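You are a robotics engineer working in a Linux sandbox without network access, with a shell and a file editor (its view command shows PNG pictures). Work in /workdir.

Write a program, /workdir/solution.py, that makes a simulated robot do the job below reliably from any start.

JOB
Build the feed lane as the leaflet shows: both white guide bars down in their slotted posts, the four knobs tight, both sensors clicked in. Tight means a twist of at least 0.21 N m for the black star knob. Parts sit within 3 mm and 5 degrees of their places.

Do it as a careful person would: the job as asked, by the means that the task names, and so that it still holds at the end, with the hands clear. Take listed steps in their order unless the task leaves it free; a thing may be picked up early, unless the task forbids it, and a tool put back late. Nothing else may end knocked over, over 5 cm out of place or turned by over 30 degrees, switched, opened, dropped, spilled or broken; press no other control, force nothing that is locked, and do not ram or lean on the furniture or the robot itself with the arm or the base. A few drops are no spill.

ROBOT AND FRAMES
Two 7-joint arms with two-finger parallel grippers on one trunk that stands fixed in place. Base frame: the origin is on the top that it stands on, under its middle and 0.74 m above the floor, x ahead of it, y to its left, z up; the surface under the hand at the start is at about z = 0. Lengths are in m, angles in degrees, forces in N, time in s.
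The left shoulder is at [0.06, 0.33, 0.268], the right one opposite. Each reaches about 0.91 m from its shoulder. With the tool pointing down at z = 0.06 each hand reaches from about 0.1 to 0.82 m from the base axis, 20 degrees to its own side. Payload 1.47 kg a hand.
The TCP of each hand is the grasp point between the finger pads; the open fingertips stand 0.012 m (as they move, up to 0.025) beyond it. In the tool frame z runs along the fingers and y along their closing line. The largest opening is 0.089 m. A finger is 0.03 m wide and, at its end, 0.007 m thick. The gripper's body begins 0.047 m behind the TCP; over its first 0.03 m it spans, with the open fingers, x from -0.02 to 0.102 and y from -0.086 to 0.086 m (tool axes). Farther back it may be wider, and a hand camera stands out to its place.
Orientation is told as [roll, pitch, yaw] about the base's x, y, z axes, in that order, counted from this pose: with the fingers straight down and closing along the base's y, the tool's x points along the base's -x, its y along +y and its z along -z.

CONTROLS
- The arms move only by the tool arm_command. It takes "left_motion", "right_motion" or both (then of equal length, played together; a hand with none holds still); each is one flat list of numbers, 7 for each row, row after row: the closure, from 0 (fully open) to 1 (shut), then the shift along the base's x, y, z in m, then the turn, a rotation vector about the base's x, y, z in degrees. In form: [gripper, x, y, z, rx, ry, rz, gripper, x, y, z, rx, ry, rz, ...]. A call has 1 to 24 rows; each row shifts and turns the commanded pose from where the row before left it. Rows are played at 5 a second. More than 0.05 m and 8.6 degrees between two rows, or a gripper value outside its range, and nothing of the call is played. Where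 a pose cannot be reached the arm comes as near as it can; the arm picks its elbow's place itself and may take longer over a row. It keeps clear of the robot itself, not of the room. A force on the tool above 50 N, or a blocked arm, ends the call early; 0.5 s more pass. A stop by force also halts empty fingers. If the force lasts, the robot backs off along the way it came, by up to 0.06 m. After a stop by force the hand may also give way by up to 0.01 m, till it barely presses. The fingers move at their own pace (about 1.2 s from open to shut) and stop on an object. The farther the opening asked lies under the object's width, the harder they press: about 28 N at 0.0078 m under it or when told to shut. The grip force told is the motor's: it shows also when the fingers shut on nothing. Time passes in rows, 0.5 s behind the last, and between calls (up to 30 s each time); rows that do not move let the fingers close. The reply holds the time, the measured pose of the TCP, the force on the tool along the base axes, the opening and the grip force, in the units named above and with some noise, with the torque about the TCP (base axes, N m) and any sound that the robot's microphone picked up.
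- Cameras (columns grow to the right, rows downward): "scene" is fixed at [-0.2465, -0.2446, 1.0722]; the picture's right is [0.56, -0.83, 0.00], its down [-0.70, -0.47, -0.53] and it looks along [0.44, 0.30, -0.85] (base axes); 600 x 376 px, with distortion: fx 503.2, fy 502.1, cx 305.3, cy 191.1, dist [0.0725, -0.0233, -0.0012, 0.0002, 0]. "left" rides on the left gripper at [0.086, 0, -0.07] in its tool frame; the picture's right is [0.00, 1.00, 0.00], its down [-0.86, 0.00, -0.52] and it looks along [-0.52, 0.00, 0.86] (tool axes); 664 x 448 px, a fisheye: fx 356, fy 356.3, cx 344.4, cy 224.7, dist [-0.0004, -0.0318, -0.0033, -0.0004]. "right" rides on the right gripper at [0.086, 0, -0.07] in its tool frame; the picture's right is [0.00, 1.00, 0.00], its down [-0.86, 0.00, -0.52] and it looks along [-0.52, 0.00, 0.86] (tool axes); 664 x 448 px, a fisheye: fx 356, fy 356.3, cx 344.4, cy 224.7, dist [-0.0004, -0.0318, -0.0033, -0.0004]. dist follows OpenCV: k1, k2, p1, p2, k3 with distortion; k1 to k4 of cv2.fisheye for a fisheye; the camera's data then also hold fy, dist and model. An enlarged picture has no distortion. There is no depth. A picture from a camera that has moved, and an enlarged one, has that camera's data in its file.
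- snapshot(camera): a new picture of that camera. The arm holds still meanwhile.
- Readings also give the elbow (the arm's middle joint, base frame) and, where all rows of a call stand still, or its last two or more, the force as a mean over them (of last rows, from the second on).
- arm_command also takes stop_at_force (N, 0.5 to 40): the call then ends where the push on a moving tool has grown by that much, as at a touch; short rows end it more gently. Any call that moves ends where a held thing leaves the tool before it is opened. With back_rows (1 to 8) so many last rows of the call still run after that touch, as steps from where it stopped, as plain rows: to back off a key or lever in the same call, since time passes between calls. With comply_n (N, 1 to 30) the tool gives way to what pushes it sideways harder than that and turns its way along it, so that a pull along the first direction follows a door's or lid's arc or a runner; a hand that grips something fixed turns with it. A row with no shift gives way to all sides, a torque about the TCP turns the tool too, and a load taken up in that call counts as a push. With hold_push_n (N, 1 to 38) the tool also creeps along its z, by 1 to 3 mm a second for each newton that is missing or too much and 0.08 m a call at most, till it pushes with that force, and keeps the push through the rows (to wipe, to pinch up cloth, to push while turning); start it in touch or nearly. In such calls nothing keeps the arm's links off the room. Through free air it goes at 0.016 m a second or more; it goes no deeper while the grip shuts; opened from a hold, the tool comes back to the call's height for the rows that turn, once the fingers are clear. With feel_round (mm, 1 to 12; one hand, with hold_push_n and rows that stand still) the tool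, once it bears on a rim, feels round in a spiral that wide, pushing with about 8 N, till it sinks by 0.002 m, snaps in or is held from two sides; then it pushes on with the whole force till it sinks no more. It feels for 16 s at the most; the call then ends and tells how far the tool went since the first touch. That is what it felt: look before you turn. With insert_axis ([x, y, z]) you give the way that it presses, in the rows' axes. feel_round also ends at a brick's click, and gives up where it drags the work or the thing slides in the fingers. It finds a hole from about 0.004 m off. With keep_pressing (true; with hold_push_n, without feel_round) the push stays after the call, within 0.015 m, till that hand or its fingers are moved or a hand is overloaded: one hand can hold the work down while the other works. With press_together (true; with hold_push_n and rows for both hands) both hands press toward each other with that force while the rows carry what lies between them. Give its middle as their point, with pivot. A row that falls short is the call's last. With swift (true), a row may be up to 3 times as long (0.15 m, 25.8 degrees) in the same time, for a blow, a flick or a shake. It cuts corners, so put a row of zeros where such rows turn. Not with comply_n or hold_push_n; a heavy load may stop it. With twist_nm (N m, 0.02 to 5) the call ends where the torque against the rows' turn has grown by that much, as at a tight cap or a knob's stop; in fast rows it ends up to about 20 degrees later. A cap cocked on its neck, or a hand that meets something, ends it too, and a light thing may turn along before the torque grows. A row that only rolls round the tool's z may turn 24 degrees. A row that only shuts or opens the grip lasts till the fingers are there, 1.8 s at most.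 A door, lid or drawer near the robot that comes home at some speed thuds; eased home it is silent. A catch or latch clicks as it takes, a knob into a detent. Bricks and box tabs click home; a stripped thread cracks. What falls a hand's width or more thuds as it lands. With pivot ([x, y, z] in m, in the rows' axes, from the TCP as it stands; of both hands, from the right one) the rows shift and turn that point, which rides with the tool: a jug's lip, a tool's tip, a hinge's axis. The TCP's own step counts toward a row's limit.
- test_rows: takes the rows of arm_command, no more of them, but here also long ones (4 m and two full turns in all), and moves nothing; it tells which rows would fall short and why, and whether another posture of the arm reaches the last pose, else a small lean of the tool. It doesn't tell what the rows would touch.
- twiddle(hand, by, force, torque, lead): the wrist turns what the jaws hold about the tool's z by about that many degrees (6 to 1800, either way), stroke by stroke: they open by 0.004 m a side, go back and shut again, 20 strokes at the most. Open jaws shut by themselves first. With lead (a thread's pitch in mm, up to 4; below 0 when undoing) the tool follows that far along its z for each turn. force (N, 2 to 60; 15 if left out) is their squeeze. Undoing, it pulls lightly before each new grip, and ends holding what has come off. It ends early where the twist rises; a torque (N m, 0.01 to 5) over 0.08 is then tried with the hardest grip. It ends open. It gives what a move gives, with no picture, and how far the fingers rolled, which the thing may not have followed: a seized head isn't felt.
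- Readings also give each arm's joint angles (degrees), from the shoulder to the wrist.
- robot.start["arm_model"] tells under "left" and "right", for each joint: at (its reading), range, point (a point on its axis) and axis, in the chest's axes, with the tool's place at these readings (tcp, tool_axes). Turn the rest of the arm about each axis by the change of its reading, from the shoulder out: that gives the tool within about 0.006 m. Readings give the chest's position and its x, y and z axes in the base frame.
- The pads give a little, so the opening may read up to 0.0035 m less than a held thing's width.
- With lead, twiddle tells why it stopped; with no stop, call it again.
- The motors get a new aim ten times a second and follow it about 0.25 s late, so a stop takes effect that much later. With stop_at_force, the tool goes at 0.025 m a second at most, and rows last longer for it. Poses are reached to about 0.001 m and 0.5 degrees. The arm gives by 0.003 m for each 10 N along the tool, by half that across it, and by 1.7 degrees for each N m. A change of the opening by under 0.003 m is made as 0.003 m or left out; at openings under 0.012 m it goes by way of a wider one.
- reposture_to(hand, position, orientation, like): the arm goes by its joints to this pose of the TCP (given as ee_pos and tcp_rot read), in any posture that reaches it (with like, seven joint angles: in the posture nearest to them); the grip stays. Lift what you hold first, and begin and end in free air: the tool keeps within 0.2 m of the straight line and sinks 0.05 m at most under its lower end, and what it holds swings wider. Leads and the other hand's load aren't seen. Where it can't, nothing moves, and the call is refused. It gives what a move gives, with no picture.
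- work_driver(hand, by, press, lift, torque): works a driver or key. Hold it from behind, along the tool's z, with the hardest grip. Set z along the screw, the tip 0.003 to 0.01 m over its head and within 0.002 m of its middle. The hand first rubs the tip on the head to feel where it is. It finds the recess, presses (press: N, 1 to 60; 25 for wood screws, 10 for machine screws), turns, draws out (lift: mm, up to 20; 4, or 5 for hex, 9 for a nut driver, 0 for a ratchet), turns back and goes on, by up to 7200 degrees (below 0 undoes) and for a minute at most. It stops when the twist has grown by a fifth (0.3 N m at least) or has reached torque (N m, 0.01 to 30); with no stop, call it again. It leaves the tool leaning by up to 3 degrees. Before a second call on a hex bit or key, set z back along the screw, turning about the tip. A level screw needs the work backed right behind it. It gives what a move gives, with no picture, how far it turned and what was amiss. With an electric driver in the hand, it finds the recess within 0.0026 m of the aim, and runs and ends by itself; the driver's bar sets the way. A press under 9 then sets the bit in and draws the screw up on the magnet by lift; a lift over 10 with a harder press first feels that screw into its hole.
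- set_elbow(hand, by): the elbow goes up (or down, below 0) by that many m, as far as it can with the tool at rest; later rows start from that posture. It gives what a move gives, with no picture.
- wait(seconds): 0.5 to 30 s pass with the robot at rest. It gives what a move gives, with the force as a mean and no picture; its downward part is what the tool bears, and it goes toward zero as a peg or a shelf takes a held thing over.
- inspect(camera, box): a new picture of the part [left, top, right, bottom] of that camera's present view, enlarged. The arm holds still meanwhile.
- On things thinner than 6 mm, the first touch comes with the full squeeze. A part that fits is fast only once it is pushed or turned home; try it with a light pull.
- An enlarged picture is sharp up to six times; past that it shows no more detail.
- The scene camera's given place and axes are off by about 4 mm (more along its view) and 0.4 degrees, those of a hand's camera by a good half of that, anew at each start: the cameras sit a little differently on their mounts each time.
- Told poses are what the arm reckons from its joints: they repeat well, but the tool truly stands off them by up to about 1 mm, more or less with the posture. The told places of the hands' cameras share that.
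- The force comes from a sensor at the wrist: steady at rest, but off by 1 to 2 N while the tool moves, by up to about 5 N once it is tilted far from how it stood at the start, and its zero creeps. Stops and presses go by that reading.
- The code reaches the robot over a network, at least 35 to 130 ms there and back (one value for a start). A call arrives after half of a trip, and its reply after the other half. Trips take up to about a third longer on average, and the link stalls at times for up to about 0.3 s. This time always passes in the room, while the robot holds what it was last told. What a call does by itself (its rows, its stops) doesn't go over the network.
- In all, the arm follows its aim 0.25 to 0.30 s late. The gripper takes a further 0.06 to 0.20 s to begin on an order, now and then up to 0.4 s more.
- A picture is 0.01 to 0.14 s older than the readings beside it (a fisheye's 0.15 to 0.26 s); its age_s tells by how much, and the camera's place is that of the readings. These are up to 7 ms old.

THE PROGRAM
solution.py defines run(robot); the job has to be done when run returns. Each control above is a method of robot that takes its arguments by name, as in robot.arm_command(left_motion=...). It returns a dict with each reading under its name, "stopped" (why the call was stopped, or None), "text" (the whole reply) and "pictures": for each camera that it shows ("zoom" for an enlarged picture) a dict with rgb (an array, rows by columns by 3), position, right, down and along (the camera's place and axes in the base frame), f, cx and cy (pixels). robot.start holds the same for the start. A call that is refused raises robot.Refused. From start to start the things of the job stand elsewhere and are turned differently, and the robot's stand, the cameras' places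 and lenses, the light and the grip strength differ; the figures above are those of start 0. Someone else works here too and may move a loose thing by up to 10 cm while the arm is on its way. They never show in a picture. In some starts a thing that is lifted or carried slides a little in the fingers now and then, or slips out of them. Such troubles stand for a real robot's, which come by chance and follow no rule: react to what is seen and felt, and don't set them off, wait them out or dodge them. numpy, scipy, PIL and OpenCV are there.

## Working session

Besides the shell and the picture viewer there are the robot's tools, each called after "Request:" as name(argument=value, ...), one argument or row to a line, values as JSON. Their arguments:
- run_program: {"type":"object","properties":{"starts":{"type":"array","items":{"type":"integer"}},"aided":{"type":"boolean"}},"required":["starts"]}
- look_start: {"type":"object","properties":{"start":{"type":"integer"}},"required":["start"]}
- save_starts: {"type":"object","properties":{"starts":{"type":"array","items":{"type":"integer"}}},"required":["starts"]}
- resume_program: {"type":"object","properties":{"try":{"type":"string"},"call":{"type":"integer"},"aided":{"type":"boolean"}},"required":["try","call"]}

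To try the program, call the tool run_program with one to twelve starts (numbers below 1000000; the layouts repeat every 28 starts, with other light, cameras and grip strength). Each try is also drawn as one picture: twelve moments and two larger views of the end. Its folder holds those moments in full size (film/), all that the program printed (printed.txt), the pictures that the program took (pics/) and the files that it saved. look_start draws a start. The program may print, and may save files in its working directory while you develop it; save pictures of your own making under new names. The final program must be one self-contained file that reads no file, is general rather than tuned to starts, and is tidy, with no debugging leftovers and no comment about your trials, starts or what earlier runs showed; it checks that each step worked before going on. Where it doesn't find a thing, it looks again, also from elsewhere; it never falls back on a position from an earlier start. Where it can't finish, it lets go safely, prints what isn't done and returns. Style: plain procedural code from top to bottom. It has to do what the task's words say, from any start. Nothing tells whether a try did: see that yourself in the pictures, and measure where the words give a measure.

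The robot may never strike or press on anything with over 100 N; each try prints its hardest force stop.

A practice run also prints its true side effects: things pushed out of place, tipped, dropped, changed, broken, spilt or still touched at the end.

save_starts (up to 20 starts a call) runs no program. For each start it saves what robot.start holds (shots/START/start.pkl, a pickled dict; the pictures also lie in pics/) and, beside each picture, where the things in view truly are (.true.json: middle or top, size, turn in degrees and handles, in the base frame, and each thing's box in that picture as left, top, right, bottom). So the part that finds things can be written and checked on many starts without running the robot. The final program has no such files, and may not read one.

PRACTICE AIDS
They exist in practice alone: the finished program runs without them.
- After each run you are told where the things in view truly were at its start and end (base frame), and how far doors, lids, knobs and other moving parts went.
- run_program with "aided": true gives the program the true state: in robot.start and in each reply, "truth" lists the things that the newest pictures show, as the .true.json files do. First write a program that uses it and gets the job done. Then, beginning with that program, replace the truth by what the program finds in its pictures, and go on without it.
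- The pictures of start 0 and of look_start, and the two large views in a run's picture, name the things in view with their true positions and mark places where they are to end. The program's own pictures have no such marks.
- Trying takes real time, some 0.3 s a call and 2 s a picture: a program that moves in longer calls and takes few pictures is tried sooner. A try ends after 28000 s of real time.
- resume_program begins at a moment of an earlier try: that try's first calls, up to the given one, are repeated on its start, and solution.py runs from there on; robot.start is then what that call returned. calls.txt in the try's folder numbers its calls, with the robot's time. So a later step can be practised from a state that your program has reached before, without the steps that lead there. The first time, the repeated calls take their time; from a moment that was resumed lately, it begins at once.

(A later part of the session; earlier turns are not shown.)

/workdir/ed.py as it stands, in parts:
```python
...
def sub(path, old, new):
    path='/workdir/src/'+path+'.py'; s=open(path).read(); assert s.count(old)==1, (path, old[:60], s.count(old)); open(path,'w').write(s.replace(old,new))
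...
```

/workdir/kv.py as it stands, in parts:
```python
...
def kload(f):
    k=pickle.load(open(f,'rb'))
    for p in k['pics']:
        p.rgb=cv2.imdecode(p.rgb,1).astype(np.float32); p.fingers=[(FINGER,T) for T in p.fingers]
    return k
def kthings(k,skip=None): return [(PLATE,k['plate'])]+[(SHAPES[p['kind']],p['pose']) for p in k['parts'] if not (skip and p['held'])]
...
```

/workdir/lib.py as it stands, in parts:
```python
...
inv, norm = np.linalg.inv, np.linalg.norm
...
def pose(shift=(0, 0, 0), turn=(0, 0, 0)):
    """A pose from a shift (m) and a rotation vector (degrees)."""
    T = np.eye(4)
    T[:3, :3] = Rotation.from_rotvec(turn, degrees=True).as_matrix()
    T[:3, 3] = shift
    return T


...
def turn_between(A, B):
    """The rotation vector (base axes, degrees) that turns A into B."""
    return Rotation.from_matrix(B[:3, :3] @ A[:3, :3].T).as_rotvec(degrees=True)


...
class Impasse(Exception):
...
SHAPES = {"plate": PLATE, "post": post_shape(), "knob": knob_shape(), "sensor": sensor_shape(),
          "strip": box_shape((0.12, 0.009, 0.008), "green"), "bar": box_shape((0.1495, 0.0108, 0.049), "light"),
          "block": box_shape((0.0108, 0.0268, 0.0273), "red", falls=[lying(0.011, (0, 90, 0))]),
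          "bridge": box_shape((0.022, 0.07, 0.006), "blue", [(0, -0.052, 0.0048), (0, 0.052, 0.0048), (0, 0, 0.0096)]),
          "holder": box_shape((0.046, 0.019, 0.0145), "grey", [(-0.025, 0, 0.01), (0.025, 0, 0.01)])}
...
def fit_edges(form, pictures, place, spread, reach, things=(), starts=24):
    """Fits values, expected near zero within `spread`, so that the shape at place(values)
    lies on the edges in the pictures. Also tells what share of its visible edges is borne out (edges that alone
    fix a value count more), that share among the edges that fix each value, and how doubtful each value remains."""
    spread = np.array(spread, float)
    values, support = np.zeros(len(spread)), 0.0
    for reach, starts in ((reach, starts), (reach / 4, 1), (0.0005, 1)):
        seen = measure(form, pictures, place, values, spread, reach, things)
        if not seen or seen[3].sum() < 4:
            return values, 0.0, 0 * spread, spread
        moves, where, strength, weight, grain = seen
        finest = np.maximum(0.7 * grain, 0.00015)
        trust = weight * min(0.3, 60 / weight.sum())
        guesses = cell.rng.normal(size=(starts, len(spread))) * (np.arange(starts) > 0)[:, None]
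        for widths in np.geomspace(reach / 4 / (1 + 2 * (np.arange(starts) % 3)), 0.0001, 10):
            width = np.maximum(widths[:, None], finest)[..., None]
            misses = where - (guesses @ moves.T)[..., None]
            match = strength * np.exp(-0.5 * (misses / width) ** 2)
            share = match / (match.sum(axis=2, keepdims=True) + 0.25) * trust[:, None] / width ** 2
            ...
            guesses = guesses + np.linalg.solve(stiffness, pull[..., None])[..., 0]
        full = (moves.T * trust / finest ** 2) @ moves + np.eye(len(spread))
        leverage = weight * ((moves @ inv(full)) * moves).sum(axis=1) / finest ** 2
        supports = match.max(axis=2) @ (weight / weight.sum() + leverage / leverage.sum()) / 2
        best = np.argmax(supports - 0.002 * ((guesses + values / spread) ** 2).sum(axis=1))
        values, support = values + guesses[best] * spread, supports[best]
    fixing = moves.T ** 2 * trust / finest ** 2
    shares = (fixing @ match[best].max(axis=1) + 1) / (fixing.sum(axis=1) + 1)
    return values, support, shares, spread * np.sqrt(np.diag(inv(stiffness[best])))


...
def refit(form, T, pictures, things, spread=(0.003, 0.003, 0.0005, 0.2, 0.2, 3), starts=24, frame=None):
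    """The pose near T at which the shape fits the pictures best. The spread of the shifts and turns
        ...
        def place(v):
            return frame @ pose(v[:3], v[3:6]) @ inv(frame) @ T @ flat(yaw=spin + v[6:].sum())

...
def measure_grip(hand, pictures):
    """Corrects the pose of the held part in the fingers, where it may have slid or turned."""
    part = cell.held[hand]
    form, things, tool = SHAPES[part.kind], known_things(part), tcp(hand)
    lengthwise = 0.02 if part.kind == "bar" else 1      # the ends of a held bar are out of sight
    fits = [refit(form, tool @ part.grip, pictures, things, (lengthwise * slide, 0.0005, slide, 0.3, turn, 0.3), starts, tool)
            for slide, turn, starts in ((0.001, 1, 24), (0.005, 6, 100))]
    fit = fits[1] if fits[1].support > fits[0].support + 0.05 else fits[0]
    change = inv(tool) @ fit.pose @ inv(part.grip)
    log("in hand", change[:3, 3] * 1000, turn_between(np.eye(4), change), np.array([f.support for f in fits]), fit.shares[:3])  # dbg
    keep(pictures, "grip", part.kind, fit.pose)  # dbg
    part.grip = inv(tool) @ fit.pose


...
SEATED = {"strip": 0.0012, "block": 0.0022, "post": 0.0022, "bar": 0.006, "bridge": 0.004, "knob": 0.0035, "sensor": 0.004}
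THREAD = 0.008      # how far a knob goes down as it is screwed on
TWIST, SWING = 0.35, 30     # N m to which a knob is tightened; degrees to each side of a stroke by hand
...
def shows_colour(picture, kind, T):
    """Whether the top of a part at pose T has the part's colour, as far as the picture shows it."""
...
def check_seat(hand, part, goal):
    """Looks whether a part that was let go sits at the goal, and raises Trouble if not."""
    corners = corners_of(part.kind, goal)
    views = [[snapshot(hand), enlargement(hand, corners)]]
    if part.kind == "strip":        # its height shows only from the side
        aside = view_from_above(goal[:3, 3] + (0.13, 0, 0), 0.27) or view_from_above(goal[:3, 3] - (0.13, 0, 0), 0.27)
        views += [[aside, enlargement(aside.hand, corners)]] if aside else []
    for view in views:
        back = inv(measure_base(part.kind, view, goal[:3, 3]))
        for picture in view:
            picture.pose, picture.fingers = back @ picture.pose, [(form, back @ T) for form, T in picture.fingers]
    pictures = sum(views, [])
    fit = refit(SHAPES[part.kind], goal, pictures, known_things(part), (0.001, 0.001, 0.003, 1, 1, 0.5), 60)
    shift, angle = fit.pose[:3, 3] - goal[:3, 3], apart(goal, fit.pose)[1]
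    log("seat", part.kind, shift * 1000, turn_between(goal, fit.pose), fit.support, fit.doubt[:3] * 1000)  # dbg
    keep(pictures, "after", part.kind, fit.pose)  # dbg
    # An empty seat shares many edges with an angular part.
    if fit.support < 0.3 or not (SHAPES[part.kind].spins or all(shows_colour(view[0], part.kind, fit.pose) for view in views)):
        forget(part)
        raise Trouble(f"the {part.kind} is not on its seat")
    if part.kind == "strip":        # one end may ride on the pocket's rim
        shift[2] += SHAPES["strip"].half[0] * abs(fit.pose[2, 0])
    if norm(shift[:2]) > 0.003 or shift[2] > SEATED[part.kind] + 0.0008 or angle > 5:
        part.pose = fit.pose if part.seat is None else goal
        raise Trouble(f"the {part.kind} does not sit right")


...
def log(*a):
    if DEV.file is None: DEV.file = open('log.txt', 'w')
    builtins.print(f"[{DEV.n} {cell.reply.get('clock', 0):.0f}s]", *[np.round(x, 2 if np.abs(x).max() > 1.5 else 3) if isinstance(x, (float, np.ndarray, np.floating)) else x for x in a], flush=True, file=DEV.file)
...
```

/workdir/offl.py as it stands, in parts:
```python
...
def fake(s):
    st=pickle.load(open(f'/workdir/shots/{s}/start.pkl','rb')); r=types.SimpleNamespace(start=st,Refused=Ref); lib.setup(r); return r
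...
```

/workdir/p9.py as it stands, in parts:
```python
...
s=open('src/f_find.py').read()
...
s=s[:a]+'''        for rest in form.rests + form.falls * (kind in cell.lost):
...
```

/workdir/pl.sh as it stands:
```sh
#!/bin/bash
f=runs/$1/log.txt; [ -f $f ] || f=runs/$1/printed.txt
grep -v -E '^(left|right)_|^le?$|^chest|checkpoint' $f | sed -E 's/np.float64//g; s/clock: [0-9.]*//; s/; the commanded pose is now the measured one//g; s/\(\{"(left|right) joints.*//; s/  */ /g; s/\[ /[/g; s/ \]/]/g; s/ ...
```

```bash
cd /workdir && grep -n "fit_edges" src/* && cat dbg.py devp.py | head -90 && cat src/c_move.py
```

```text
src/e_see.py:134:def fit_edges(form, pictures, place, spread, reach, things=(), starts=24):
src/f_find.py:147:        values, support, shares, doubt = fit_edges(form, pictures, place, spread, reach, things, starts)


# ---- dev harness
import pickle, zlib, base64, traceback
np.set_printoptions(precision=3, suppress=True, linewidth=200)
import builtins, time
DEV = SimpleNamespace(n=0, pics=[], t0=time.time(), keep=True, said=[], file=None, cap=1500)
def log(*a):
    if DEV.file is None: DEV.file = open('log.txt', 'w')
    builtins.print(f"[{DEV.n} {cell.reply.get('clock', 0):.0f}s]", *[np.round(x, 2 if np.abs(x).max() > 1.5 else 3) if isinstance(x, (float, np.ndarray, np.floating)) else x for x in a], flush=True, file=DEV.file)
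def dev_print(text):
    log(text); DEV.said.append(f'{DEV.n}:{text}')
def keep(pictures, tag, kind, T):
    if not DEV.keep: return
    out = []
    for p in pictures:
        q = SimpleNamespace(**vars(p)); q.rgb = cv2.imencode('.png', p.rgb.astype(np.uint8))[1]; q.slopes = q.colours = None; q.fingers = [F for _, F in p.fingers]; out.append(q)
    pickle.dump(dict(pics=out, tag=tag, kind=kind, T=T, parts=[dict(kind=p.kind, pose=place_of(p), seat=p.seat, held=held_by(p)) for p in cell.parts], plate=cell.plate), open(f'k_{DEV.n:04d}_{tag}.pkl', 'wb'))
def extras():
    r = cell.reply
    return {k[-28:]: v for k, v in r.items() if not k.startswith(('left_', 'right_', 'chest', 'head')) and 'allow' not in k and k not in ('clock', 'stopped', 'text', 'pictures', 'truth')} or ''
def checkpoint():
    st = {k: v for k, v in vars(cell).items() if k not in ('robot', 'reply', 'lens')}
    st['lens'] = {h: SimpleNamespace(**{**vars(l), 'rgb': np.zeros(l.rgb.shape[:2], np.uint8), 'fingers': [], 'slopes': None, 'colours': None}) for h, l in cell.lens.items()}
    open(f'state_{DEV.n}.b64', 'wb').write(base64.b64encode(zlib.compress(pickle.dumps(st))))
    log('checkpoint')
class Counted:
    def __init__(self, robot): self.r = robot; self.start = robot.start; self.Refused = robot.Refused
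    def __getattr__(self, name):
        f = getattr(self.r, name)
        def g(**k):
            DEV.n += 1
            if DEV.n > DEV.cap: raise SystemError('cap')
            r = f(**k)
            if r.get('stopped') and not {'stop_at_force', 'feel_round', 'torque'} & set(k): log(f'   <{name} stopped: {r["stopped"]}>')
            if name != 'twiddle' and r.get('heard'): log('   <heard', r['heard'], '>')
            DEV.pics.append((DEV.n, name, k, {a: b for a, b in r.items() if a not in ('pictures', 'truth', 'text')}))
            return r
        return g
real_run = run
def run(robot):
    robot = Counted(robot); globals()['print'] = dev_print
    try:
        if 'STATE' in globals():
            vars(cell).update(pickle.loads(zlib.decompress(base64.b64decode(STATE)))); cell.robot, cell.reply, DEV.n = robot, robot.start, CALL; vars(cell).setdefault('lost_at', None); vars(cell).setdefault('lost', {}); vars(cell).setdefault('heard', ''); vars(cell).setdefault('camera_place', {h: np.array([.086, 0, -.07]) for h in HANDS}); cell.arms = {h: build_arm2(h) for h in HANDS}
            resumed()
        else:
            real_run(robot)
    except Exception:
        log(traceback.format_exc(limit=-6)); DEV.said.append(traceback.format_exc(limit=-2)[-400:])
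    log('end', round(time.time() - DEV.t0), 's real', round(time.process_time()), 's cpu')
    pickle.dump(DEV.pics, open('calls.pkl', 'wb'))
    builtins.print(len(DEV.said), 'said;', DEV.n, 'calls;', ' | '.join(t[:70] for t in DEV.said[:-1])[:300], DEV.said[-1:])
def resumed():
    build()

def build_arm2(hand):
    arm = cell.arms[hand]; mirror = np.array([1, -np.sign(arm.points[0][1]), 1])
    groups = [(link, beads(arm.points[0] + mirror * a, arm.points[0] + mirror * b, r)) for link, a, b, r in ARM_CAPSULES]
    arm.spheres, arm.links = np.vstack([s for _, s in groups]), np.concatenate([[link] * len(s) for link, s in groups])
    return arm
from offl import *
import dev, json, os
NOM=np.eye(4); NOM[:3,0]=(0,1,0); NOM[:3,1]=(-0.8572,0,-0.515); NOM[:3,2]=(-0.515,0,0.8572); NOM[:3,3]=(0.0866,0,-0.0698)
def fpic(path,hand='right',gap=0.0888,robot=False):
    d=dev.load(path); p=lib.read_picture(hand,d)
    if not robot:
        tool=p.pose@inv(NOM); g=hand_spheres(gap); p.spheres=np.c_[carry(tool,g[:,:3]),g[:,3]]
    return p
def draw(p,items,things=(),scale=1,gain=1.0):
    im=cv2.resize(np.clip(p.rgb*gain,0,255).astype(np.uint8),None,fx=scale,fy=scale,interpolation=cv2.INTER_CUBIC)
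    for form,T in items:
        pts,_=visible_edges(p,form,T,things)
        for u,v in (project(p,carry(T,pts))+0.5)*scale-0.5:
            cv2.circle(im,(int(round(u*16)),int(round(v*16))),8,(0,255,255),-1,cv2.LINE_AA,4)
    return im
def yaw_of(T): return np.degrees(np.arctan2(T[1,0],T[0,0]))
def data(run):
    d=pickle.load(open(f'/workdir/runs/{run}/data.pkl','rb'))
    for p in d['pics']:
        p.rgb=p.rgb.astype(np.float32); p.fingers=[(FINGER,T) for T in p.fingers]
    return d
from mont import mont
def show(ims,name='m1.png',cols=3,size=None): mont([np.ascontiguousarray(np.clip(i,0,255).astype(np.uint8)[:,:,::-1]) for i in ims],'/workdir/pics/'+name,cols,size)
RUNS={s:('012' if s in (0,6) else '013')+f'_start{s}' for s in range(14)}
def vis_idx(picture,form,T,things=()):
    eye=picture.pose[:3,3]; pts=pts_of(picture,form,T); px=project(picture,carry(T,pts))
    keep=((px>4)&(px<np.array(picture.rgb.shape[1::-1])-5)).all(axis=1); pl=carry(T,pts[keep])
    keep[keep]=~(behind_spheres(pl,eye,picture.spheres)|hidden(pl,eye,[(form,T),*things,*picture.fingers])); return keep
def pts_of(picture,form,T):


# ------------------------------------------------------------------ moving

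LINK_ROOM, SELF_ROOM, TRAVEL_ROOM = 0.018, 0.012, 0.02
# For each joint: the range in which the arm works easily, and how many degrees outside it count as one unit of cost.
EASY = np.array([(-130, 130, 15), (-55, 55, 12), (-90, 90, 60), (35, 162, 6), (-80, 80, 30), (20, 120, 12), (-160, 160, 10)])
PARKINGS = np.array([(0, -20, 0, 105, 0, 95, 0), (-45, -20, 0, 105, 0, 95, 0), (-85, -20, 0, 105, 0, 95, 0),
                     (0, -25, 0, 60, 0, 100, 0), (20, -20, -20, 40, 0, 60, 0), (60, -18, -60, 35, 0, 30, 0),
                     (90, -40, 0, 45, 0, 45, 0), (100, 15, 70, 40, 0, 45, 0), (160, 25, 0, 50, 0, 60, 0)], float)


class Trouble(Exception):
    """A step did not go as planned."""


class Refusal(Trouble):
    """A move could not be made, but nothing was touched."""


class Impasse(Exception):
    """The job cannot go on."""


def other(hand):
    return HANDS[hand == "left"]


def joints(hand):
    return np.array(cell.reply[hand + "_joint angles"], float)


def tcp(hand):
    T = pose(cell.reply[hand + "_ee_pos"])
    T[:3, :3] = Rotation.from_euler("xyz", cell.reply[hand + "_tcp_rot"], degrees=True).as_matrix() @ DOWN[:3, :3]
    return T


def finger_gap(hand):
    return cell.reply[hand + "_finger_gap"]


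def force(hand):
    return np.array(cell.reply.get(hand + "_mean force", cell.reply[hand + "_wrist_force"]), float)


def torque(hand):
    return np.array(cell.reply[hand + "_torque"], float)


def call(control, **arguments):
    """Runs a control that gives readings, and tells why it was stopped, if it was."""
    try:
        cell.reply = getattr(cell.robot, control)(**arguments)
    except cell.robot.Refused as refusal:
        raise Refusal(f"{control} was refused: {refusal}") from None
    cell.heard += cell.reply.get("heard", "")
    return cell.reply["stopped"]


def rows_through(hand, poses, step, angle):
    rows, A = [], cell.aim[hand]
    for B in poses:
        for T in between(A, B, step, angle):
            rows.append([cell.closure[hand], *(T[:3, 3] - A[:3, 3]), *turn_between(A, T)])
            A = T
    return rows


def play(hand, rows, **options):
    """Plays rows, keeps track of the commanded pose, and tells why they were stopped, if they were."""
    for first in range(0, len(rows), 24):
        batch, aim = np.array(rows[first:first + 24]), cell.aim[hand]
        stopped = call("arm_command", **{hand + "_motion": batch.ravel().tolist()}, **options)
        for row in batch:
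            aim = nudged(aim, row[1:4], row[4:])
        now = tcp(hand)
        trust = 0.75 if not stopped and apart(aim, now)[0] < 0.0015 and "hold_push_n" not in options else 0
        cell.aim[hand] = nudged(now, trust * (aim[:3, 3] - now[:3, 3]), trust * turn_between(now, aim))
        if stopped:
            return stopped
    return None


def still(hand, count=1):
    return [[cell.closure[hand], 0, 0, 0, 0, 0, 0]] * count


def glide(hand, *poses, step=0.03, slack=0.006):
    """Straight moves through free air."""
    stopped = play(hand, rows_through(hand, poses, step, 8) + still(hand))
    if stopped or apart(tcp(hand), poses[-1])[0] > slack:
        log("SHORT", joints(hand), (tcp(hand) - poses[-1])[:3, 3] * 1000, force(hand), extras())  # dbg
        raise Trouble(stopped or "the arm fell short of its aim")


def set_gap(hand, gap):
    cell.closure[hand] = float(np.clip(1 - gap / FULL_GAP, 0, 1))
    play(hand, still(hand))


def other_spheres(hand, movable=False):
    """The mast and the other arm; of an arm that may yet make way, only its column."""
    spheres, owner = present_spheres(other(hand))
    spheres[:, 3] += 0.005
    return np.vstack([cell.mast, spheres[owner == 0] if movable else spheres])


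def awkwardness(Q):
    return (np.maximum(np.maximum(EASY[:, 0] - Q, Q - EASY[:, 1]), 0) / EASY[:, 2]).sum(axis=-1)


def ways_along(hand, Q, move, others, slack=0.0):
    """The clear ways (n x steps x 7) through a move's poses that begin at postures Q, and the cost of each."""
    gripper = hand_spheres(move.gap)
    ways, smooth = follow(hand, Q, move.poses)
    ways = ways[:, smooth].transpose(1, 0, 2)
    if not len(ways):
        return ways, np.zeros(0)
    links, _, own = (c.reshape(len(ways), -1).min(axis=1)
                     for c in clearances(hand, ways.reshape(-1, 7), gripper, move.boxes, others))
    cost = awkwardness(ways).max(axis=1) + 40 * np.maximum(0.06 - links, 0) + 12 * np.maximum(1 - own / 0.045, 0) ** 2
    clear = (links > LINK_ROOM - slack) & (own > SELF_ROOM - slack / 2)
    return ways[clear], np.maximum(cost, 2 * cost - 5)[clear]


def plan_route(hand, move, near=None):
    """The best postures for a move: straight stretches through its poses with the fingers at its gap,
    clear of its boxes. None if there are none."""
    gripper, others = hand_spheres(move.gap), other_spheres(hand, movable=True)
    middles = np.array([carry(T, gripper[:, :3]) for T in move.poses])
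    if (room_gaps(middles, move.boxes) - gripper[:, 3]).min() < 0.0005 or wrist_reach(hand, move).max() > 0.72:
        return None
    Q = postures_for(hand, move.poses[0], 48)
    if len(Q):
        links, _, own = clearances(hand, Q, gripper, move.boxes, others)
        Q = Q[(links > LINK_ROOM) & (own > SELF_ROOM)]
    ways, costs = ways_along(hand, Q, move, others) if len(Q) else ((), ())
    if not len(ways):
        return None
    effort = np.abs(ways[:, 0] - (joints(hand) if near is None else near)) @ (1, 1, 1, 1, 1.5, 1, 0.3) / 150
    best = np.argmin(costs + effort + np.abs(ways[:, 0, [2, 4]]).sum(axis=1) / 150)
    return SimpleNamespace(hand=hand, move=move, way=ways[best], cost=costs[best])


def wrist_reach(hand, move):
    return norm([carry(T, (0, 0, -0.247)) - cell.arms[hand].points[0] for T in move.poses], axis=1)


def joint_line(a, b):
    return np.linspace(a, b, int(np.abs((b - a) * (1, 1, 1, 1, 0.7, 0.7, 0.5)).max() / 2.5) + 2)


def plan_travel(hand, goal, detour):
    """A clear way by the joints to posture `goal`: straight, else by two trees that grow together."""
    start, gripper, boxes, others = joints(hand), present_gripper(hand), travel_boxes(), other_spheres(hand)
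    ends = np.array([start, goal])
    at_ends = np.array(clearances(hand, ends, gripper, boxes, others)) - 0.003
    wanted = np.array([[LINK_ROOM + 0.008], [TRAVEL_ROOM], [SELF_ROOM + 0.017]])
    if at_ends[2, 1] < 0:
        raise Refusal("the robot is in its own way")
    slant = np.degrees(np.arccos(np.clip(-tool_poses(hand, ends)[:, 2, 2], -1, 1))).max()
    most_slant = slant + 50 if cell.held[hand] else 181

    def clear(Q):
        from_ends = np.abs(Q[:, None] - ends).max(axis=2)
        needed = np.minimum(wanted, (at_ends[:, None] + 0.001 * from_ends).min(axis=2))
        upright = -tool_poses(hand, Q)[:, 2, 2] > np.cos(np.radians(min(most_slant, 180))) - 1e-6
        return (np.array(clearances(hand, Q, gripper, boxes, others)) >= needed).all(axis=0) & upright

    def grow(tree, target):
        nearest = min(range(len(tree)), key=lambda k: norm((tree[k][0] - target)[:6]))
        line = joint_line(tree[nearest][0], target)
        good = int(np.cumprod(clear(line)).sum())
        if good == len(line) or good > 4:
            tree.append((line[-1] if good == len(line) else line[good - 3], nearest))
        return good == len(line)

    def branch(tree):
        k, way = len(tree) - 1, []
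        while k is not None:
            way.append(tree[k][0])
            k = tree[k][1]
        return way

    trees, limits = ([(start, None)], [(goal, None)]), cell.arms[hand].limits - (-6, 6)
    limits[3, 0] = 32
    for _ in range(40 if detour else 1):
        corners = [np.clip((start + goal) / 2 + cell.rng.normal(size=7) * 25, *limits.T)] * detour + [goal]
        if all(clear(joint_line(a, b)).all() for a, b in zip([start] + corners, corners)):
            return corners
    for attempt in range(700):
        a, b = trees[attempt % 2], trees[1 - attempt % 2]
        sample = start + cell.rng.uniform() * (goal - start) + cell.rng.normal(size=7) * min(12 + attempt / 3, 70)
        size = len(a)
        grow(a, np.clip(sample, *limits.T))
        if len(a) > size and grow(b, a[-1][0]):
            way = branch(trees[0])[::-1] + branch(trees[1])[1:]
            break
    else:
        raise Refusal("no clear way for the arm")
    for _ in range(2):
        points = np.vstack([way[0]] + [np.linspace(p, q, 5)[1:] for p, q in zip(way, way[1:])])
        k, way = 0, [points[0]]
        while k < len(points) - 1:
            k = next(j for j in range(len(points) - 1, k, -1)
                     if j == k + 1 or clear(joint_line(points[k], points[j])).all())
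            way.append(points[k])
        way.reverse()
    return way[1:]


def reposture(hand, posture):
    T = tool_poses(hand, posture)[0]
    angles = Rotation.from_matrix(T[:3, :3] @ DOWN[:3, :3].T).as_euler("xyz", degrees=True)
    stopped = call("reposture_to", hand=hand, position=T[:3, 3].tolist(), orientation=angles.tolist(),
                   like=posture.tolist())
    cell.aim[hand] = tcp(hand) if stopped else T
    if stopped:
        raise Trouble(stopped)


def go_by_joints(hand, corners, stride):
    """Follows a planned way in short legs, for as long as the arm keeps to it."""
    for corner in corners:
        start = joints(hand)
        legs = int(np.abs((corner - start) * (1, 1, 1, 1, 0.7, 0.7, 0.35)).max() / stride) + 1
        for posture in np.linspace(start, corner, legs + 1)[1:]:
            before = joints(hand)  # dbg
            try:
                reposture(hand, posture)
            except Refusal:
                log("REFUSED", hand, joints(hand), posture, joints(other(hand)))  # dbg
                return
            if posture_error(hand, posture) > 0.04:
                log("STRAYED", hand, before, posture, joints(hand), posture_error(hand, posture))  # dbg
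                return


def travel(hand, goal, good_enough):
    """Takes the tool to where a posture has it, until the posture that the arm ends in is good enough.
    Where the robot does not follow the plan, it goes by other ways and in shorter legs."""
    for attempt in range(5):
        go_by_joints(hand, plan_travel(hand, goal, detour=attempt > 1), 25 if attempt else 50)
        distance, angle = apart(tcp(hand), tool_poses(hand, goal)[0])
        if distance < 0.005 and angle < 3 and good_enough():
            return
        log("again", hand, goal, joints(hand), distance, angle)  # dbg
    raise Refusal("the arm did not take the planned posture")


def posture_error(hand, posture):
    """How far any part of the arm is from where that posture would have it."""
    middles = body_spheres(hand, np.array([joints(hand), posture]), HOUSING)[0]
    return norm(middles[0] - middles[1], axis=1).max()


def make_way(hand, way, sight):
    """Parks the other arm if it stands near the postures that this one is about to take, or in its sight."""
    idle, gripper = other(hand), present_gripper(hand)
    middles, radii, owner = body_spheres(hand, np.vstack([joint_line(joints(hand), way[0])[::3], way[::2]]), gripper)
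    swept, radii = middles[:, owner > 0].reshape(-1, 3), np.tile(radii[owner > 0], len(middles))
    swept, radii = np.vstack([swept, sight[:, :3]]), np.r_[radii, sight[:, 3] - 0.04]
    Q = np.vstack([joints(idle), PARKINGS])
    Q[:, 6] = Q[0, 6]
    parked, sizes, owner = body_spheres(idle, Q, present_gripper(idle))
    room = np.array([sphere_gap(p[owner > 0], sizes[owner > 0], swept, radii) for p in parked])
    cost = np.abs(Q - Q[0]).sum(axis=1) / 200 - 100 * np.minimum(room, 0.06)
    spare = np.min(clearances(idle, Q[1:], present_gripper(idle), travel_boxes(), other_spheres(idle)), axis=0)
    for posture in [Q[k] for k in np.argsort(cost) if cost[k] < cost[0] and spare[k - 1] > 0.028][:3]:
        with suppress(Refusal):
            travel(idle, posture, lambda: posture_error(idle, posture) < 0.08)
            return


def go_to(route, sight=np.zeros((0, 4))):
    """Brings the arm to the beginning of a route, in a posture from which it can follow it."""
    hand = route.hand
    cell.trying = hand, route.move.tool
    if not cell.held[hand] and finger_gap(hand) > route.move.gap + 0.003:
        set_gap(hand, route.move.gap)
    make_way(hand, route.way, sight)
    travel(hand, route.way[0], lambda: len(ways_along(hand, joints(hand)[None], route.move, other_spheres(hand), 0.006)[0]))
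    rows = rows_through(hand, route.move.poses[1:], 0.12, 45)
    verdict = rows and cell.robot.test_rows(**{hand + "_motion": np.ravel(rows).tolist()})["text"]
    if verdict and "fall short" in verdict:
        log("TEST", joints(hand), route.move.tool[:3, 3], verdict)  # dbg
        raise Trouble("the arm cannot make the planned move")
```

```bash
cd /workdir && cat ed.py offl.py | head -60; cat build.sh; cat > /tmp/e1.py <<'EOF'
import sys; sys.path.insert(0,'/workdir')
from ed import *
sub('e_see', '''    lies on the edges in the pictures. Also tells what share of its visible edges is borne out (edges that alone
    fix a value count more), that share among the edges that fix each value, and how doubtful each value remains."""''',
'''    lies on the edges in the pictures. Gives the pose; the support, which is the share of its visible edges that is
    borne out (edges that alone fix a value count more); that share among the edges that fix each value; how much
    edge is borne out in all; and how doubtful each value remains."""''')
sub('e_see', '''            return values, 0.0, 0 * spread, spread
''', '''            return SimpleNamespace(pose=place(values), support=0.0, shares=0 * spread, evidence=0.0, doubt=spread)
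''')
sub('e_see', '''    return values, support, shares, spread * np.sqrt(np.diag(inv(stiffness[best])))''',
'''    return SimpleNamespace(pose=place(values), support=support, shares=shares, evidence=match[best].max(axis=1) @ weight,
                           doubt=spread * np.sqrt(np.diag(inv(stiffness[best]))))''')
sub('f_find', '''        values, support, shares, doubt = fit_edges(form, pictures, place, spread, reach, things, starts)
        fits.append(SimpleNamespace(pose=place(values), support=support, shares=shares, doubt=doubt))
''', '''        fits.append(fit_edges(form, pictures, place, spread, reach, things, starts))
''')
EOF
python3 /tmp/e1.py && ./build.sh
cat > t70.py <<'EOF'
from kv import *
import re,subprocess
fake(0)
def tofl(s): return np.array([float(x) if x not in('.','-.') else 0 for x in s.split()])
for run in sys.argv[1:]:
    for line in open(f'runs/{run}/log.txt'):
        m=re.match(r'\[(\d+) \d+s\] in hand \[(.*?)\] \[(.*?)\] \[(.*?)\]',line)
        if not m: continue
        n=int(m[1]); sh,tu,su=tofl(m[2]),tofl(m[3]),tofl(m[4])
        if su[1]<su[0]+0.03 and not os.environ.get('ALL'): continue
        k=kload(f'runs/{run}/k_{n:04d}_grip.pkl'); tool=k['pics'][0].tool
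        prior=tool@inv(pose(sh/1000,tu))@inv(tool)@k['T']
        things=kthings(k,True); form=SHAPES[k['kind']]; lw=0.02 if k['kind']=='bar' else 1
        fits=[refit(form,prior,k['pics'],things,(lw*s,.0005,s,.3,t,.3),st,tool) for s,t,st in ((.001,1,24),(.005,6,100))]
        print(run,n,k['kind'],su,*[(np.round((inv(tool)@f.pose@inv(prior)@tool)[:3,3]*1000,1),np.round(turn_between(prior,f.pose),1),round(f.support,2),round(f.evidence)) for f in fits])
EOF
OMP_NUM_THREADS=1 python3 t70.py $(ls -d runs/028_* runs/025_* | sed 's#runs/##')
```

```text
import re
def sub(path, old, new):
    path='/workdir/src/'+path+'.py'; s=open(path).read(); assert s.count(old)==1, (path, old[:60], s.count(old)); open(path,'w').write(s.replace(old,new))
def swap(path, name, new):
    path='/workdir/src/'+path+'.py'; s=open(path).read(); m=re.search(r'^def '+name+r'\([^\n]*\n(?:(?:[ \t][^\n]*)?\n)*', s, re.M); assert m,(path,name)
    tail='\n\n' if m.end()<len(s) else ''
    open(path,'w').write(s[:m.start()]+(new.strip('\n')+'\n'+tail if new else '')+s[m.end():])
import pickle, types, numpy as np, importlib
import lib
from lib import *
class Ref(Exception): pass
def fake(s):
    st=pickle.load(open(f'/workdir/shots/{s}/start.pkl','rb')); r=types.SimpleNamespace(start=st,Refused=Ref); lib.setup(r); return r
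np.set_printoptions(precision=3,suppress=True,linewidth=180)
#!/bin/bash
# build.sh            dev build        build.sh RUN CALL [extra.py]   resume build       build.sh final
cd /workdir
cat src/[a-z]_*.py dbg.py > lib.py
if [ "$1" == final ]; then cat src/[a-z]_*.py | grep -v '  # dbg$' > solution.py
elif [ -n "$2" ]; then (cat lib.py; echo "CALL = $2"; echo "STATE = '$(cat runs/$1/state_$2.b64)'"; [ -n "$3" ] && cat $3) > solution.py
else (cat lib.py; [ -n "$1" ] && cat $1) > solution.py; fi
python3 -m py_compile solution.py
025_start20 125 strip [0.558 0.596] (array([0.7, 0.3, 1.1]), array([-2.2,  0. ,  0. ]), np.float64(0.56), 171) (array([0.4, 0.3, 2. ]), array([-3. ,  0.1,  0. ]), np.float64(0.6), 167)
025_start22 241 post [0.584 0.641] (array([ 0.1, -0.1,  2.6]), array([0.4, 0.2, 0.1]), np.float64(0.64), 230) (array([ 0.1, -0.1,  2.6]), array([0.4, 0.2, 0.1]), np.float64(0.64), 230)
025_start22 303 post [0.554 0.657] (array([-0.6,  0.1,  3.5]), array([-0. ,  0.1, -0. ]), np.float64(0.55), 196) (array([-0.5,  0. ,  4.2]), array([-0. , -0.1, -0.2]), np.float64(0.66), 235)
025_start24 217 sensor [0.378 0.419] (array([-0.2,  0. , -0.1]), array([0.3, 0.5, 0. ]), np.float64(0.38), 56) (array([-9.6, -0.1,  6.7]), array([1.4, 2.4, 0. ]), np.float64(0.42), 54)
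025_start25 341 block [0.372 0.558] (array([0.2, 0.2, 1.5]), array([ 0.1,  0.5, -0.2]), np.float64(0.33), 61) (array([-0.3,  0.2,  7.4]), array([ 0.1,  0.3, -0.1]), np.float64(0.56), 99)
025_start26 757 knob [0.476 0.529] (array([2.7, 0.9, 2. ]), array([ 0.9, -0.4, -0. ]), np.float64(0.48), 115) (array([4.4, 0.9, 2. ]), array([ 4.4, -2.6, -0. ]), np.float64(0.53), 128)
025_start27 99 strip [0.472 0.562] (array([ 1.2, -0.6, -0.5]), array([-1.1, -0.1, -0.6]), np.float64(0.47), 124) (array([-2. , -0.3,  2.6]), array([-6. , -0. , -0.1]), np.float64(0.56), 167)
025_start27 220 post [0.291 0.615] (array([-0.5, -0.1,  1.4]), array([ 0.5, -0.5,  0. ]), np.float64(0.29), 108) (array([-0.9, -0.1, 10.6]), array([-0.3, -0.6,  0.2]), np.float64(0.61), 207)
025_start27 801 sensor [0.117 0.6  ] (array([ 0.6, -0. ,  0.9]), array([ 1.3, -0. ,  0. ]), np.float64(0.12), 18) (array([-3.3,  0.1, -2.9]), array([3.1, 0. , 0. ]), np.float64(0.59), 67)
025_start34 222 block [0.37  0.614] (array([-0. ,  0.3,  1. ]), array([-0. ,  0.7, -0.1]), np.float64(0.37), 66) (array([0.2, 0.4, 7.5]), array([-0. ,  0.6,  0.1]), np.float64(0.61), 95)
025_start34 261 post [0.235 0.552] (array([ 0.5,  0.1, -0.8]), array([ 0.2, -0.2,  0. ]), np.float64(0.24), 83) (array([0.9, 0.1, 6.7]), array([2.3, 0.2, 0. ]), np.float64(0.55), 186)
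025_start35 287 post [0.139 0.384] (array([-0.8, -0.1, -0.7]), array([-0.1, -0.1,  0. ]), np.float64(0.14), 85) (array([-3.7, -0.1,  9.4]), array([ 0.1, -0.1,  0. ]), np.float64(0.38), 181)
025_start35 468 bar [0.464 0.743] (array([ 0. , -1.5,  0.8]), array([-0.1, -0.1, -0.1]), np.float64(0.46), 114) (array([-0. , -0. ,  7.6]), array([-0.1, -0. ,  0. ]), np.float64(0.74), 170)
025_start35 761 knob [0.27  0.607] (array([ 0.6, -0.6,  3.9]), array([-0. , -0.1, -0. ]), np.float64(0.59), 158) (array([ 0.4, -0.6,  4.2]), array([-0. , -0.2, -0. ]), np.float64(0.61), 162)
025_start44 432 bar [0.562 0.767] (array([-0. , -1.6,  0.9]), array([0.6, 0.1, 0.1]), np.float64(0.56), 139) (array([-0. , -0.1, 11.3]), array([0.1, 0. , 0.1]), np.float64(0.77), 183)
028_start29 177 strip [0.57  0.605] (array([-1. ,  0.2,  0.7]), array([ 0.6, -0. , -0.1]), np.float64(0.6), 169) (array([-1. ,  0.2,  0.8]), array([ 0.6, -0. , -0.1]), np.float64(0.6), 169)
028_start29 242 block [0.649 0.737] (array([0.7, 1. , 0.3]), array([ 0.3, -0. , -0. ]), np.float64(0.65), 149) (array([ 0.6, -0.9,  0.4]), array([ 0.3, -0.1, -0. ]), np.float64(0.64), 131)
028_start29 282 block [0.549 0.638] (array([-0.8, -0. ,  0.6]), array([ 0.1, -0. , -0.2]), np.float64(0.55), 98) (array([-3.1,  0. ,  1.1]), array([-7.3, -0. , -0. ]), np.float64(0.64), 131)
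028_start29 894 sensor [0.375 0.411] (array([-0.5,  0.3, -0. ]), array([ 0.3,  0.4, -0. ]), np.float64(0.37), 58) (array([-10. ,   0.4,   6.5]), array([ 1.6,  2.7, -0. ]), np.float64(0.41), 55)
028_start31 107 strip [0.547 0.609] (array([-0.3, -0.2,  1.4]), array([-1.7, -0. ,  0. ]), np.float64(0.55), 168) (array([-0.5, -0.2,  2.1]), array([-2.5, -0. ,  0. ]), np.float64(0.61), 168)
028_start36 265 block [0.578 0.635] (array([0.4, 0.5, 0.3]), array([0.2, 0. , 0.1]), np.float64(0.58), 112) (array([ 0.2, -1. ,  0.5]), array([ 0.2, -0.2, -0. ]), np.float64(0.58), 114)
028_start37 166 block [0.582 0.623] (array([-0.8, -0.7, -0.1]), array([ 0.2,  0.1, -0.1]), np.float64(0.58), 141) (array([-1.6, -0.6, -0. ]), array([-0.9, -0. , -0.1]), np.float64(0.63), 128)
028_start37 307 post [0.264 0.625] (array([ 1.5, -0.1,  1.7]), array([ 1.7, -0.1,  0. ]), np.float64(0.26), 101) (array([-1.1,  0.3, -1.9]), array([6.1, 0.9, 0. ]), np.float64(0.63), 227)
028_start37 467 bar [0.6  0.77] (array([-0. , -1.1,  4.3]), array([-0.6, -0.1,  0. ]), np.float64(0.76), 185) (array([-0. , -1.1,  4.6]), array([-0.4, -0.1,  0. ]), np.float64(0.77), 188)
028_start38 630 sensor [0.472 0.503] (array([ 0.6,  0.3, -0.7]), array([-0.2,  1.2, -0. ]), np.float64(0.47), 59) (array([ 0.1, -0.1, -0.8]), array([-0.2,  3.6, -0. ]), np.float64(0.51), 63)
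028_start38 710 sensor [0.582 0.657] (array([ 1. ,  0.5, -0.8]), array([ 0. , -0.5, -0. ]), np.float64(0.58), 80) (array([ 1.4,  0.4, -1. ]), array([-0.7, -0.7, -0. ]), np.float64(0.66), 127)
028_start39 222 post [0.267 0.412] (array([0.4, 0.5, 1.3]), array([ 0.8, -0.1,  0.2]), np.float64(0.26), 189) (array([1. , 0.5, 5. ]), array([-0.3,  0.2,  0.2]), np.float64(0.41), 259)
028_start39 255 post [0.415 0.602] (array([1.3, 0.4, 2.4]), array([-1.2, -0. , -0.1]), np.float64(0.41), 136) (array([1.9, 0.4, 3.1]), array([-1.7, -0. , -0.1]), np.float64(0.6), 201)
028_start45 103 strip [0.46  0.496] (array([0.5, 0.3, 0.5]), array([-1.5,  0. ,  0.1]), np.float64(0.48), 127) (array([-0.5,  0.1,  2.2]), array([-3.8,  0. ,  0.1]), np.float64(0.5), 153)
028_start45 310 post [0.236 0.398] (array([-1.5, -0.2, -1.2]), array([0.1, 0.2, 0.1]), np.float64(0.24), 175) (array([ 1.6, -0.1,  9.5]), array([0.3, 0.2, 0.1]), np.float64(0.4), 250)
028_start45 757 sensor [0.509 0.593] (array([ 2.1, -0. , -0.4]), array([-0.9, -0.3,  0. ]), np.float64(0.51), 76) (array([ 2.4,  0.4, -0.8]), array([-0.9, -0.4,  0. ]), np.float64(0.59), 121)
028_start51 331 post [0.357 0.633] (array([0.2, 0.2, 0.8]), array([ 0.8, -0.1, -0.1]), np.float64(0.31), 110) (array([0.8, 0.4, 4.3]), array([ 2. , -0.1,  0.3]), np.float64(0.63), 216)
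028_start51 885 sensor [0.19  0.578] (array([-0.1,  0.3,  0.1]), array([0.3, 0.1, 0. ]), np.float64(0.19), 38) (array([-5. , -0.1, -1.3]), array([ 2.9, -0. ,  0. ]), np.float64(0.58), 102)
028_start53 816 sensor [0.507 0.546] (array([-0.1,  0.2, -0.3]), array([-1.5, -0. , -0. ]), np.float64(0.51), 61) (array([-0.6,  0.1, -0.5]), array([-4.9, -0. , -0. ]), np.float64(0.55), 68)
028_start63 176 strip [0.501 0.603] (array([ 0.7, -0. ,  0.5]), array([-0.8,  0. ,  0. ]), np.float64(0.5), 156) (array([ 0.1, -0. ,  1. ]), array([-1.6,  0. ,  0. ]), np.float64(0.6), 163)
028_start63 948 sensor [0.581 0.675] (array([ 0.5, -0.3, -0.5]), array([ 0.5, -0.2, -0. ]), np.float64(0.58), 75) (array([ 0.8, -0.3, -0.6]), array([ 1.5, -0.3, -0. ]), np.float64(0.68), 124)
```

```bash
cd /workdir && cat > /tmp/e1.py <<'EOF'
import sys; sys.path.insert(0,'/workdir')
from ed import *
sub('i_work', '''    fit = fits[1] if fits[1].support > fits[0].support + 0.05 else fits[0]
''', '''    fit = fits[1] if fits[1].support > fits[0].support + 0.05 and fits[1].evidence > fits[0].evidence else fits[0]
''')
sub('i_work', '''THREAD = 0.008 ''', '''# The least edge support at which a part counts as seen on its seat.
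ON_SEAT = {"strip": 0.5, "block": 0.46, "post": 0.3, "bar": 0.55, "bridge": 0.43, "knob": 0.3, "sensor": 0.3}
THREAD = 0.008 ''')
sub('i_work', '''    if fit.support < 0.3 or not (SHAPES[part.kind].spins or all(shows_colour(view[0], part.kind, fit.pose) for view in views)):
''', '''    coloured = SHAPES[part.kind].spins or all(shows_colour(view[0], part.kind, fit.pose) for view in views)
    if fit.support < ON_SEAT[part.kind] or not coloured:
''')
EOF
python3 /tmp/e1.py; ./pl.sh 028_start69 | awk -F'[][ ]' '$2>=184' | grep -vE "base|pressed|\] at |sank|in hand|checkpoint" | cut -c1-220 | head -90; ls runs/028_start69/state*
```

```text
[184 267s] seat block [.344 .015 .585] [.085 .395 -.014] .622 [.24 .069 .42]
[184 267s] ahead sensor [.171 -.319 .013]
[184 267s] relay sensor left [.171 -.319 .013] [.445 -.196 .013] .0 22.27 6.29
[193 292s] locate sensor [.231 -.244 -.075] [-.939 .809 -.103] .366 [.268 .601] [.704 .514 .978]
[195 294s] locate sensor [-.28 .052 .864] [-3.58 3.1 .18] .578 [.525 .674] [.214 .12 .282]
[196 294s] <arm_command stopped: stopped in row 2 (left hand): the force on the tool passed its limit at 50 N (the readings are from after the stop)>
[196 295s] SHORT [46.8 38.5 31.8 103.7 1.7 26.5 71.6] [-7.13 -.86 4.88] [-.4 .5 -.3] {'stops so far': '1, the hardest at 50 N', 'stopped in row 2 (left hand)': 'the force
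[196 295s] Trouble: stopped in row 2 (left hand): the force on the tool passed its limit at 50 N (the readings are from after the stop).
[200 301s] ahead sensor [.171 -.319 .014]
[200 301s] relay sensor left [.171 -.319 .014] [.445 -.106 .013] .0 22.27 5.37
[205 319s] locate sensor [-5.93 1.71 -.18] [-.168 1.097 -.801] .121 [.168 .074] [.838 .832 .988]
[205 319s] new sensor [.17 -.318 .013] 1.084 .368
[205 319s] Trouble: the sensor is not where it was seen.
[214 337s] sure sensor [.171 -.319 .013] [.65 .76 -.] 1.075 .33
[214 337s] plan post right [.244 -.482 .052] 0 14.98 3.78
[219 346s] locate post [-.885 1.277 -.405] [.027 .091 -.348] .587 [.801 .5] [.458 .146 .62]
[221 348s] locate post [-.688 -.422 -.198] [-.095 .081 .317] .499 [.705 .393] [.168 .049 .2]
[225 354s] grip 33.9 [-.128 .181 .263] [-1.13 .33 .94]
[243 382s] seat post [.343 -.123 -.237] [.443 -.088 .038] .434 [.054 .237 .343]
[243 382s] plan post right [.167 -.15 .052] 1 15.03 .267
[248 390s] locate post [.424 -1.391 -.367] [-.061 -.018 -.295] .745 [.828 .757] [.235 .202 .799]
[250 392s] locate post [.675 .051 -.811] [.049 .184 -.135] .652 [.728 .601] [.057 .052 .26]
[254 398s] grip 33.9 [.354 .171 .148] [-.01 .45 1.04]
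[272 447s] seat post [-.147 .557 -.384] [.262 0 -.108] .642 [.064 .108 .4]
[272 447s] plan post right [.17 -.016 .052] 3 .02 .0
[277 452s] locate post [-1.05 -.926 -.647] [-.04 .036 .183] .734 [.832 .708] [.328 .173 .723]
[279 454s] locate post [.746 .752 -.335] [-.116 -.021 .208] .688 [.811 .625] [.098 .047 .216]
[283 460s] grip 33.9 [.144 .182 .696] [-.37 .38 .88]
[300 486s] seat post [-.284 -.164 -.376] [-.147 -.029 .238] .687 [.053 .156 .332]
[300 486s] plan post left [.275 .275 .052] 2 .057 2.18
[305 491s] locate post [.259 .781 -.926] [-.063 .007 -1.434] .661 [.797 .664] [.334 .178 .716]
[307 493s] locate post [.535 .399 .298] [-.027 -.087 -.243] .748 [.812 .734] [.094 .045 .209]
[311 499s] grip 33.9 [-.119 .237 -.182] [1.02 .46 -.25]
[331 542s] seat post [-.202 -1.077 -.726] [-.182 -.047 -.162] .681 [.051 .151 .328]
[331 542s] ahead sensor [.171 -.319 .013]
[331 542s] relay bar right [.279 -.396 .049] [.355 .209 .049] 1.0 .436 2.15
[335 576s] locate bar [2.16 1.38 -.15] [.002 -.128 -.081] .799 [.666 .87] [.319 .193 .623]
[337 578s] locate bar [.012 -.375 .901] [.022 -.221 .089] .832 [.985 .9] [.1 .171 .31]
[341 584s] grip 22.1 [.171 .198 .225] [-.07 -.4 .93]
[356 605s] set down [-.095 .058 -.207]
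[359 610s] ahead sensor [.171 -.319 .013]
[359 610s] push sensor right [.171 -.319 .013] [-.019 .034 .] [-.321 .557 -.766] 40.0 8.34
[366 651s] pushed True [-10.42 18.99 .9] [-1.2 1 1.2]
[378 666s] new sensor [.166 -.314 .013] 1.042 .268
[382 669s] sure sensor [.168 -.315 .013] [.678 .735 -.001] 1.086 .284
[382 669s] ahead sensor [.168 -.315 .013]
[382 669s] push sensor right [.168 -.315 .013] [-.01 -.038 .] [-.166 -.621 -.766] 40.0 5.71
[388 712s] pushed False [-9.84 -38.22 -.7] [.9 .6 1.7]
[394 719s] new sensor [.154 -.337 .013] .666 .272
[398 722s] sure sensor [.153 -.338 .013] [.956 .294 -.001] .887 .303
[398 722s] ahead sensor [.153 -.338 .013]
[398 722s] push sensor right [.153 -.338 .013] [.01 .038 .] [-.493 .642 -.587] 54.07 5.17
[403 761s] pushed False [9.68 37.92 .58] [-1.7 1.2 1.8]
[420 781s] new sensor [.149 -.313 .013] .991 .251
[424 783s] sure sensor [.15 -.312 .013] [.9 .436 -.001] 1.024 .328
[424 783s] ahead sensor [.15 -.312 .013]
[424 783s] push sensor right [.15 -.312 .013] [.01 .038 .] [-.174 .672 -.72] 43.96 10.84
[430 824s] pushed False [9.72 37.66 -.39] [-1.1 .4 1.6]
[436 831s] new sensor [.145 -.285 .013] .737 .292
[440 834s] sure sensor [.146 -.287 .013] [.782 .623 -.001] .829 .28
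[440 834s] ahead sensor [.146 -.287 .013]
[440 834s] relay sensor right [.146 -.287 .013] [.445 -.196 .013] .0 22.27 28.0
[446 871s] locate sensor [.209 -.95 -.153] [-1.16 1.458 .392] .331 [.241 .525] [.644 .523 .975]
[448 874s] locate sensor [-.013 -.039 .83] [-2.53 3.16 .49] .517 [.454 .627] [.253 .051 .279]
[450 877s] Trouble: the fingers met something on the way to the sensor.
[460 897s] new sensor [.146 -.287 .013] .832 .271
[464 899s] sure sensor [.146 -.287 .013] [.777 .63 -.001] .828 .333
[464 899s] plan bar left [.312 .079 .049] 1 15.04 .0
[470 909s] locate bar [-2.65 -.5 -.91] [.08 -.047 -.116] .706 [.235 .885] [.466 .199 .686]
[472 912s] locate bar [.009 -.831 .436] [-.009 .243 .033] .871 [.992 .929] [.1 .17 .226]
[476 918s] grip 22.1 [.059 -.151 .583] [.35 .18 .5]
[490 940s] bar lever .03 [.03 .03 -.01] [.4 .3 -7.2]
[497 951s] seat bar [.308 -.356 1.066] [-.41 .214 -.048] .817 [.629 .928 .44]
[497 951s] plan bar left [.355 .209 .049] 0 .0 .0
[501 954s] locate bar [.283 .466 -.587] [.076 .074 -.065] .816 [.715 .886] [.308 .193 .613]
[503 956s] locate bar [.007 -.654 .158] [.069 .097 .037] .836 [.986 .91] [.1 .171 .303]
[507 963s] grip 22.1 [.277 .193 -.842] [.52 .81 .01]
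[516 974s] bar lever .04 [.04 -.09 .] [.2 0 -7.2]
[523 984s] seat bar [.36 -.41 2.09] [-.366 .276 .072] .881 [.634 .908 .574]
[523 984s] plan bridge right [.437 -.557 .006] 0 .005 1.196
[528 991s] locate bridge [.46 1.93 -.02] [-.042 -.004 -.049] .794 [.832 .75] [.133 .216 .632]
[530 993s] locate bridge [.375 -.048 .147] [-.215 -.027 .002] .802 [.807 .762] [.034 .054 .139]
[534 999s] grip 44.0 [-.084 -.233 .394] [-.29 -.02 1.54]
[535 999s] locate bridge [-.384 -.023 .436] [-.106 .003 -.032] .802 [.803 .807] [.061 .071 .125]
[552 1019s] seat bridge [-.326 -.355 -.271] [.021 -.217 -.025] .697 [.069 .051 .188]
[552 1019s] plan bridge right [.074 .128 .006] 1 .013 .022
[559 1030s] locate bridge [-.61 -2.32 -.37] [-.024 .031 .196] .811 [.851 .766] [.133 .216 .631]
[561 1032s] locate bridge [-.333 .664 .123] [-.176 .171 .18] .671 [.669 .559] [.034 .059 .144]
[565 1039s] grip 44.0 [-.135 .163 -.217] [-.39 -.86 1.32]
[566 1039s] locate bridge [.604 -.769 .597] [.007 -.003 .045] .776 [.789 .734] [.061 .07 .123]
runs/028_start69/state_124.b64
runs/028_start69/state_155.b64
runs/028_start69/state_207.b64
runs/028_start69/state_243.b64
runs/028_start69/state_272.b64
runs/028_start69/state_300.b64
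runs/028_start69/state_454.b64
runs/028_start69/state_497.b64
runs/028_start69/state_523.b64
runs/028_start69/state_552.b64
runs/028_start69/state_582.b64
runs/028_start69/state_610.b64
runs/028_start69/state_692.b64
runs/028_start69/state_717.b64
runs/028_start69/state_730.b64
runs/028_start69/state_756.b64
runs/028_start69/state_767.b64
runs/028_start69/state_794.b64
runs/028_start69/state_805.b64
runs/028_start69/state_833.b64
runs/028_start69/state_843.b64
runs/028_start69/state_859.b64
runs/028_start69/state_861.b64
runs/028_start69/state_877.b64
runs/028_start69/state_879.b64
runs/028_start69/state_881.b64
runs/028_start69/state_883.b64
runs/028_start69/state_885.b64
runs/028_start69/state_887.b64
runs/028_start69/state_889.b64
runs/028_start69/state_891.b64
runs/028_start69/state_893.b64
runs/028_start69/state_895.b64
runs/028_start69/state_897.b64
runs/028_start69/state_91.b64
```

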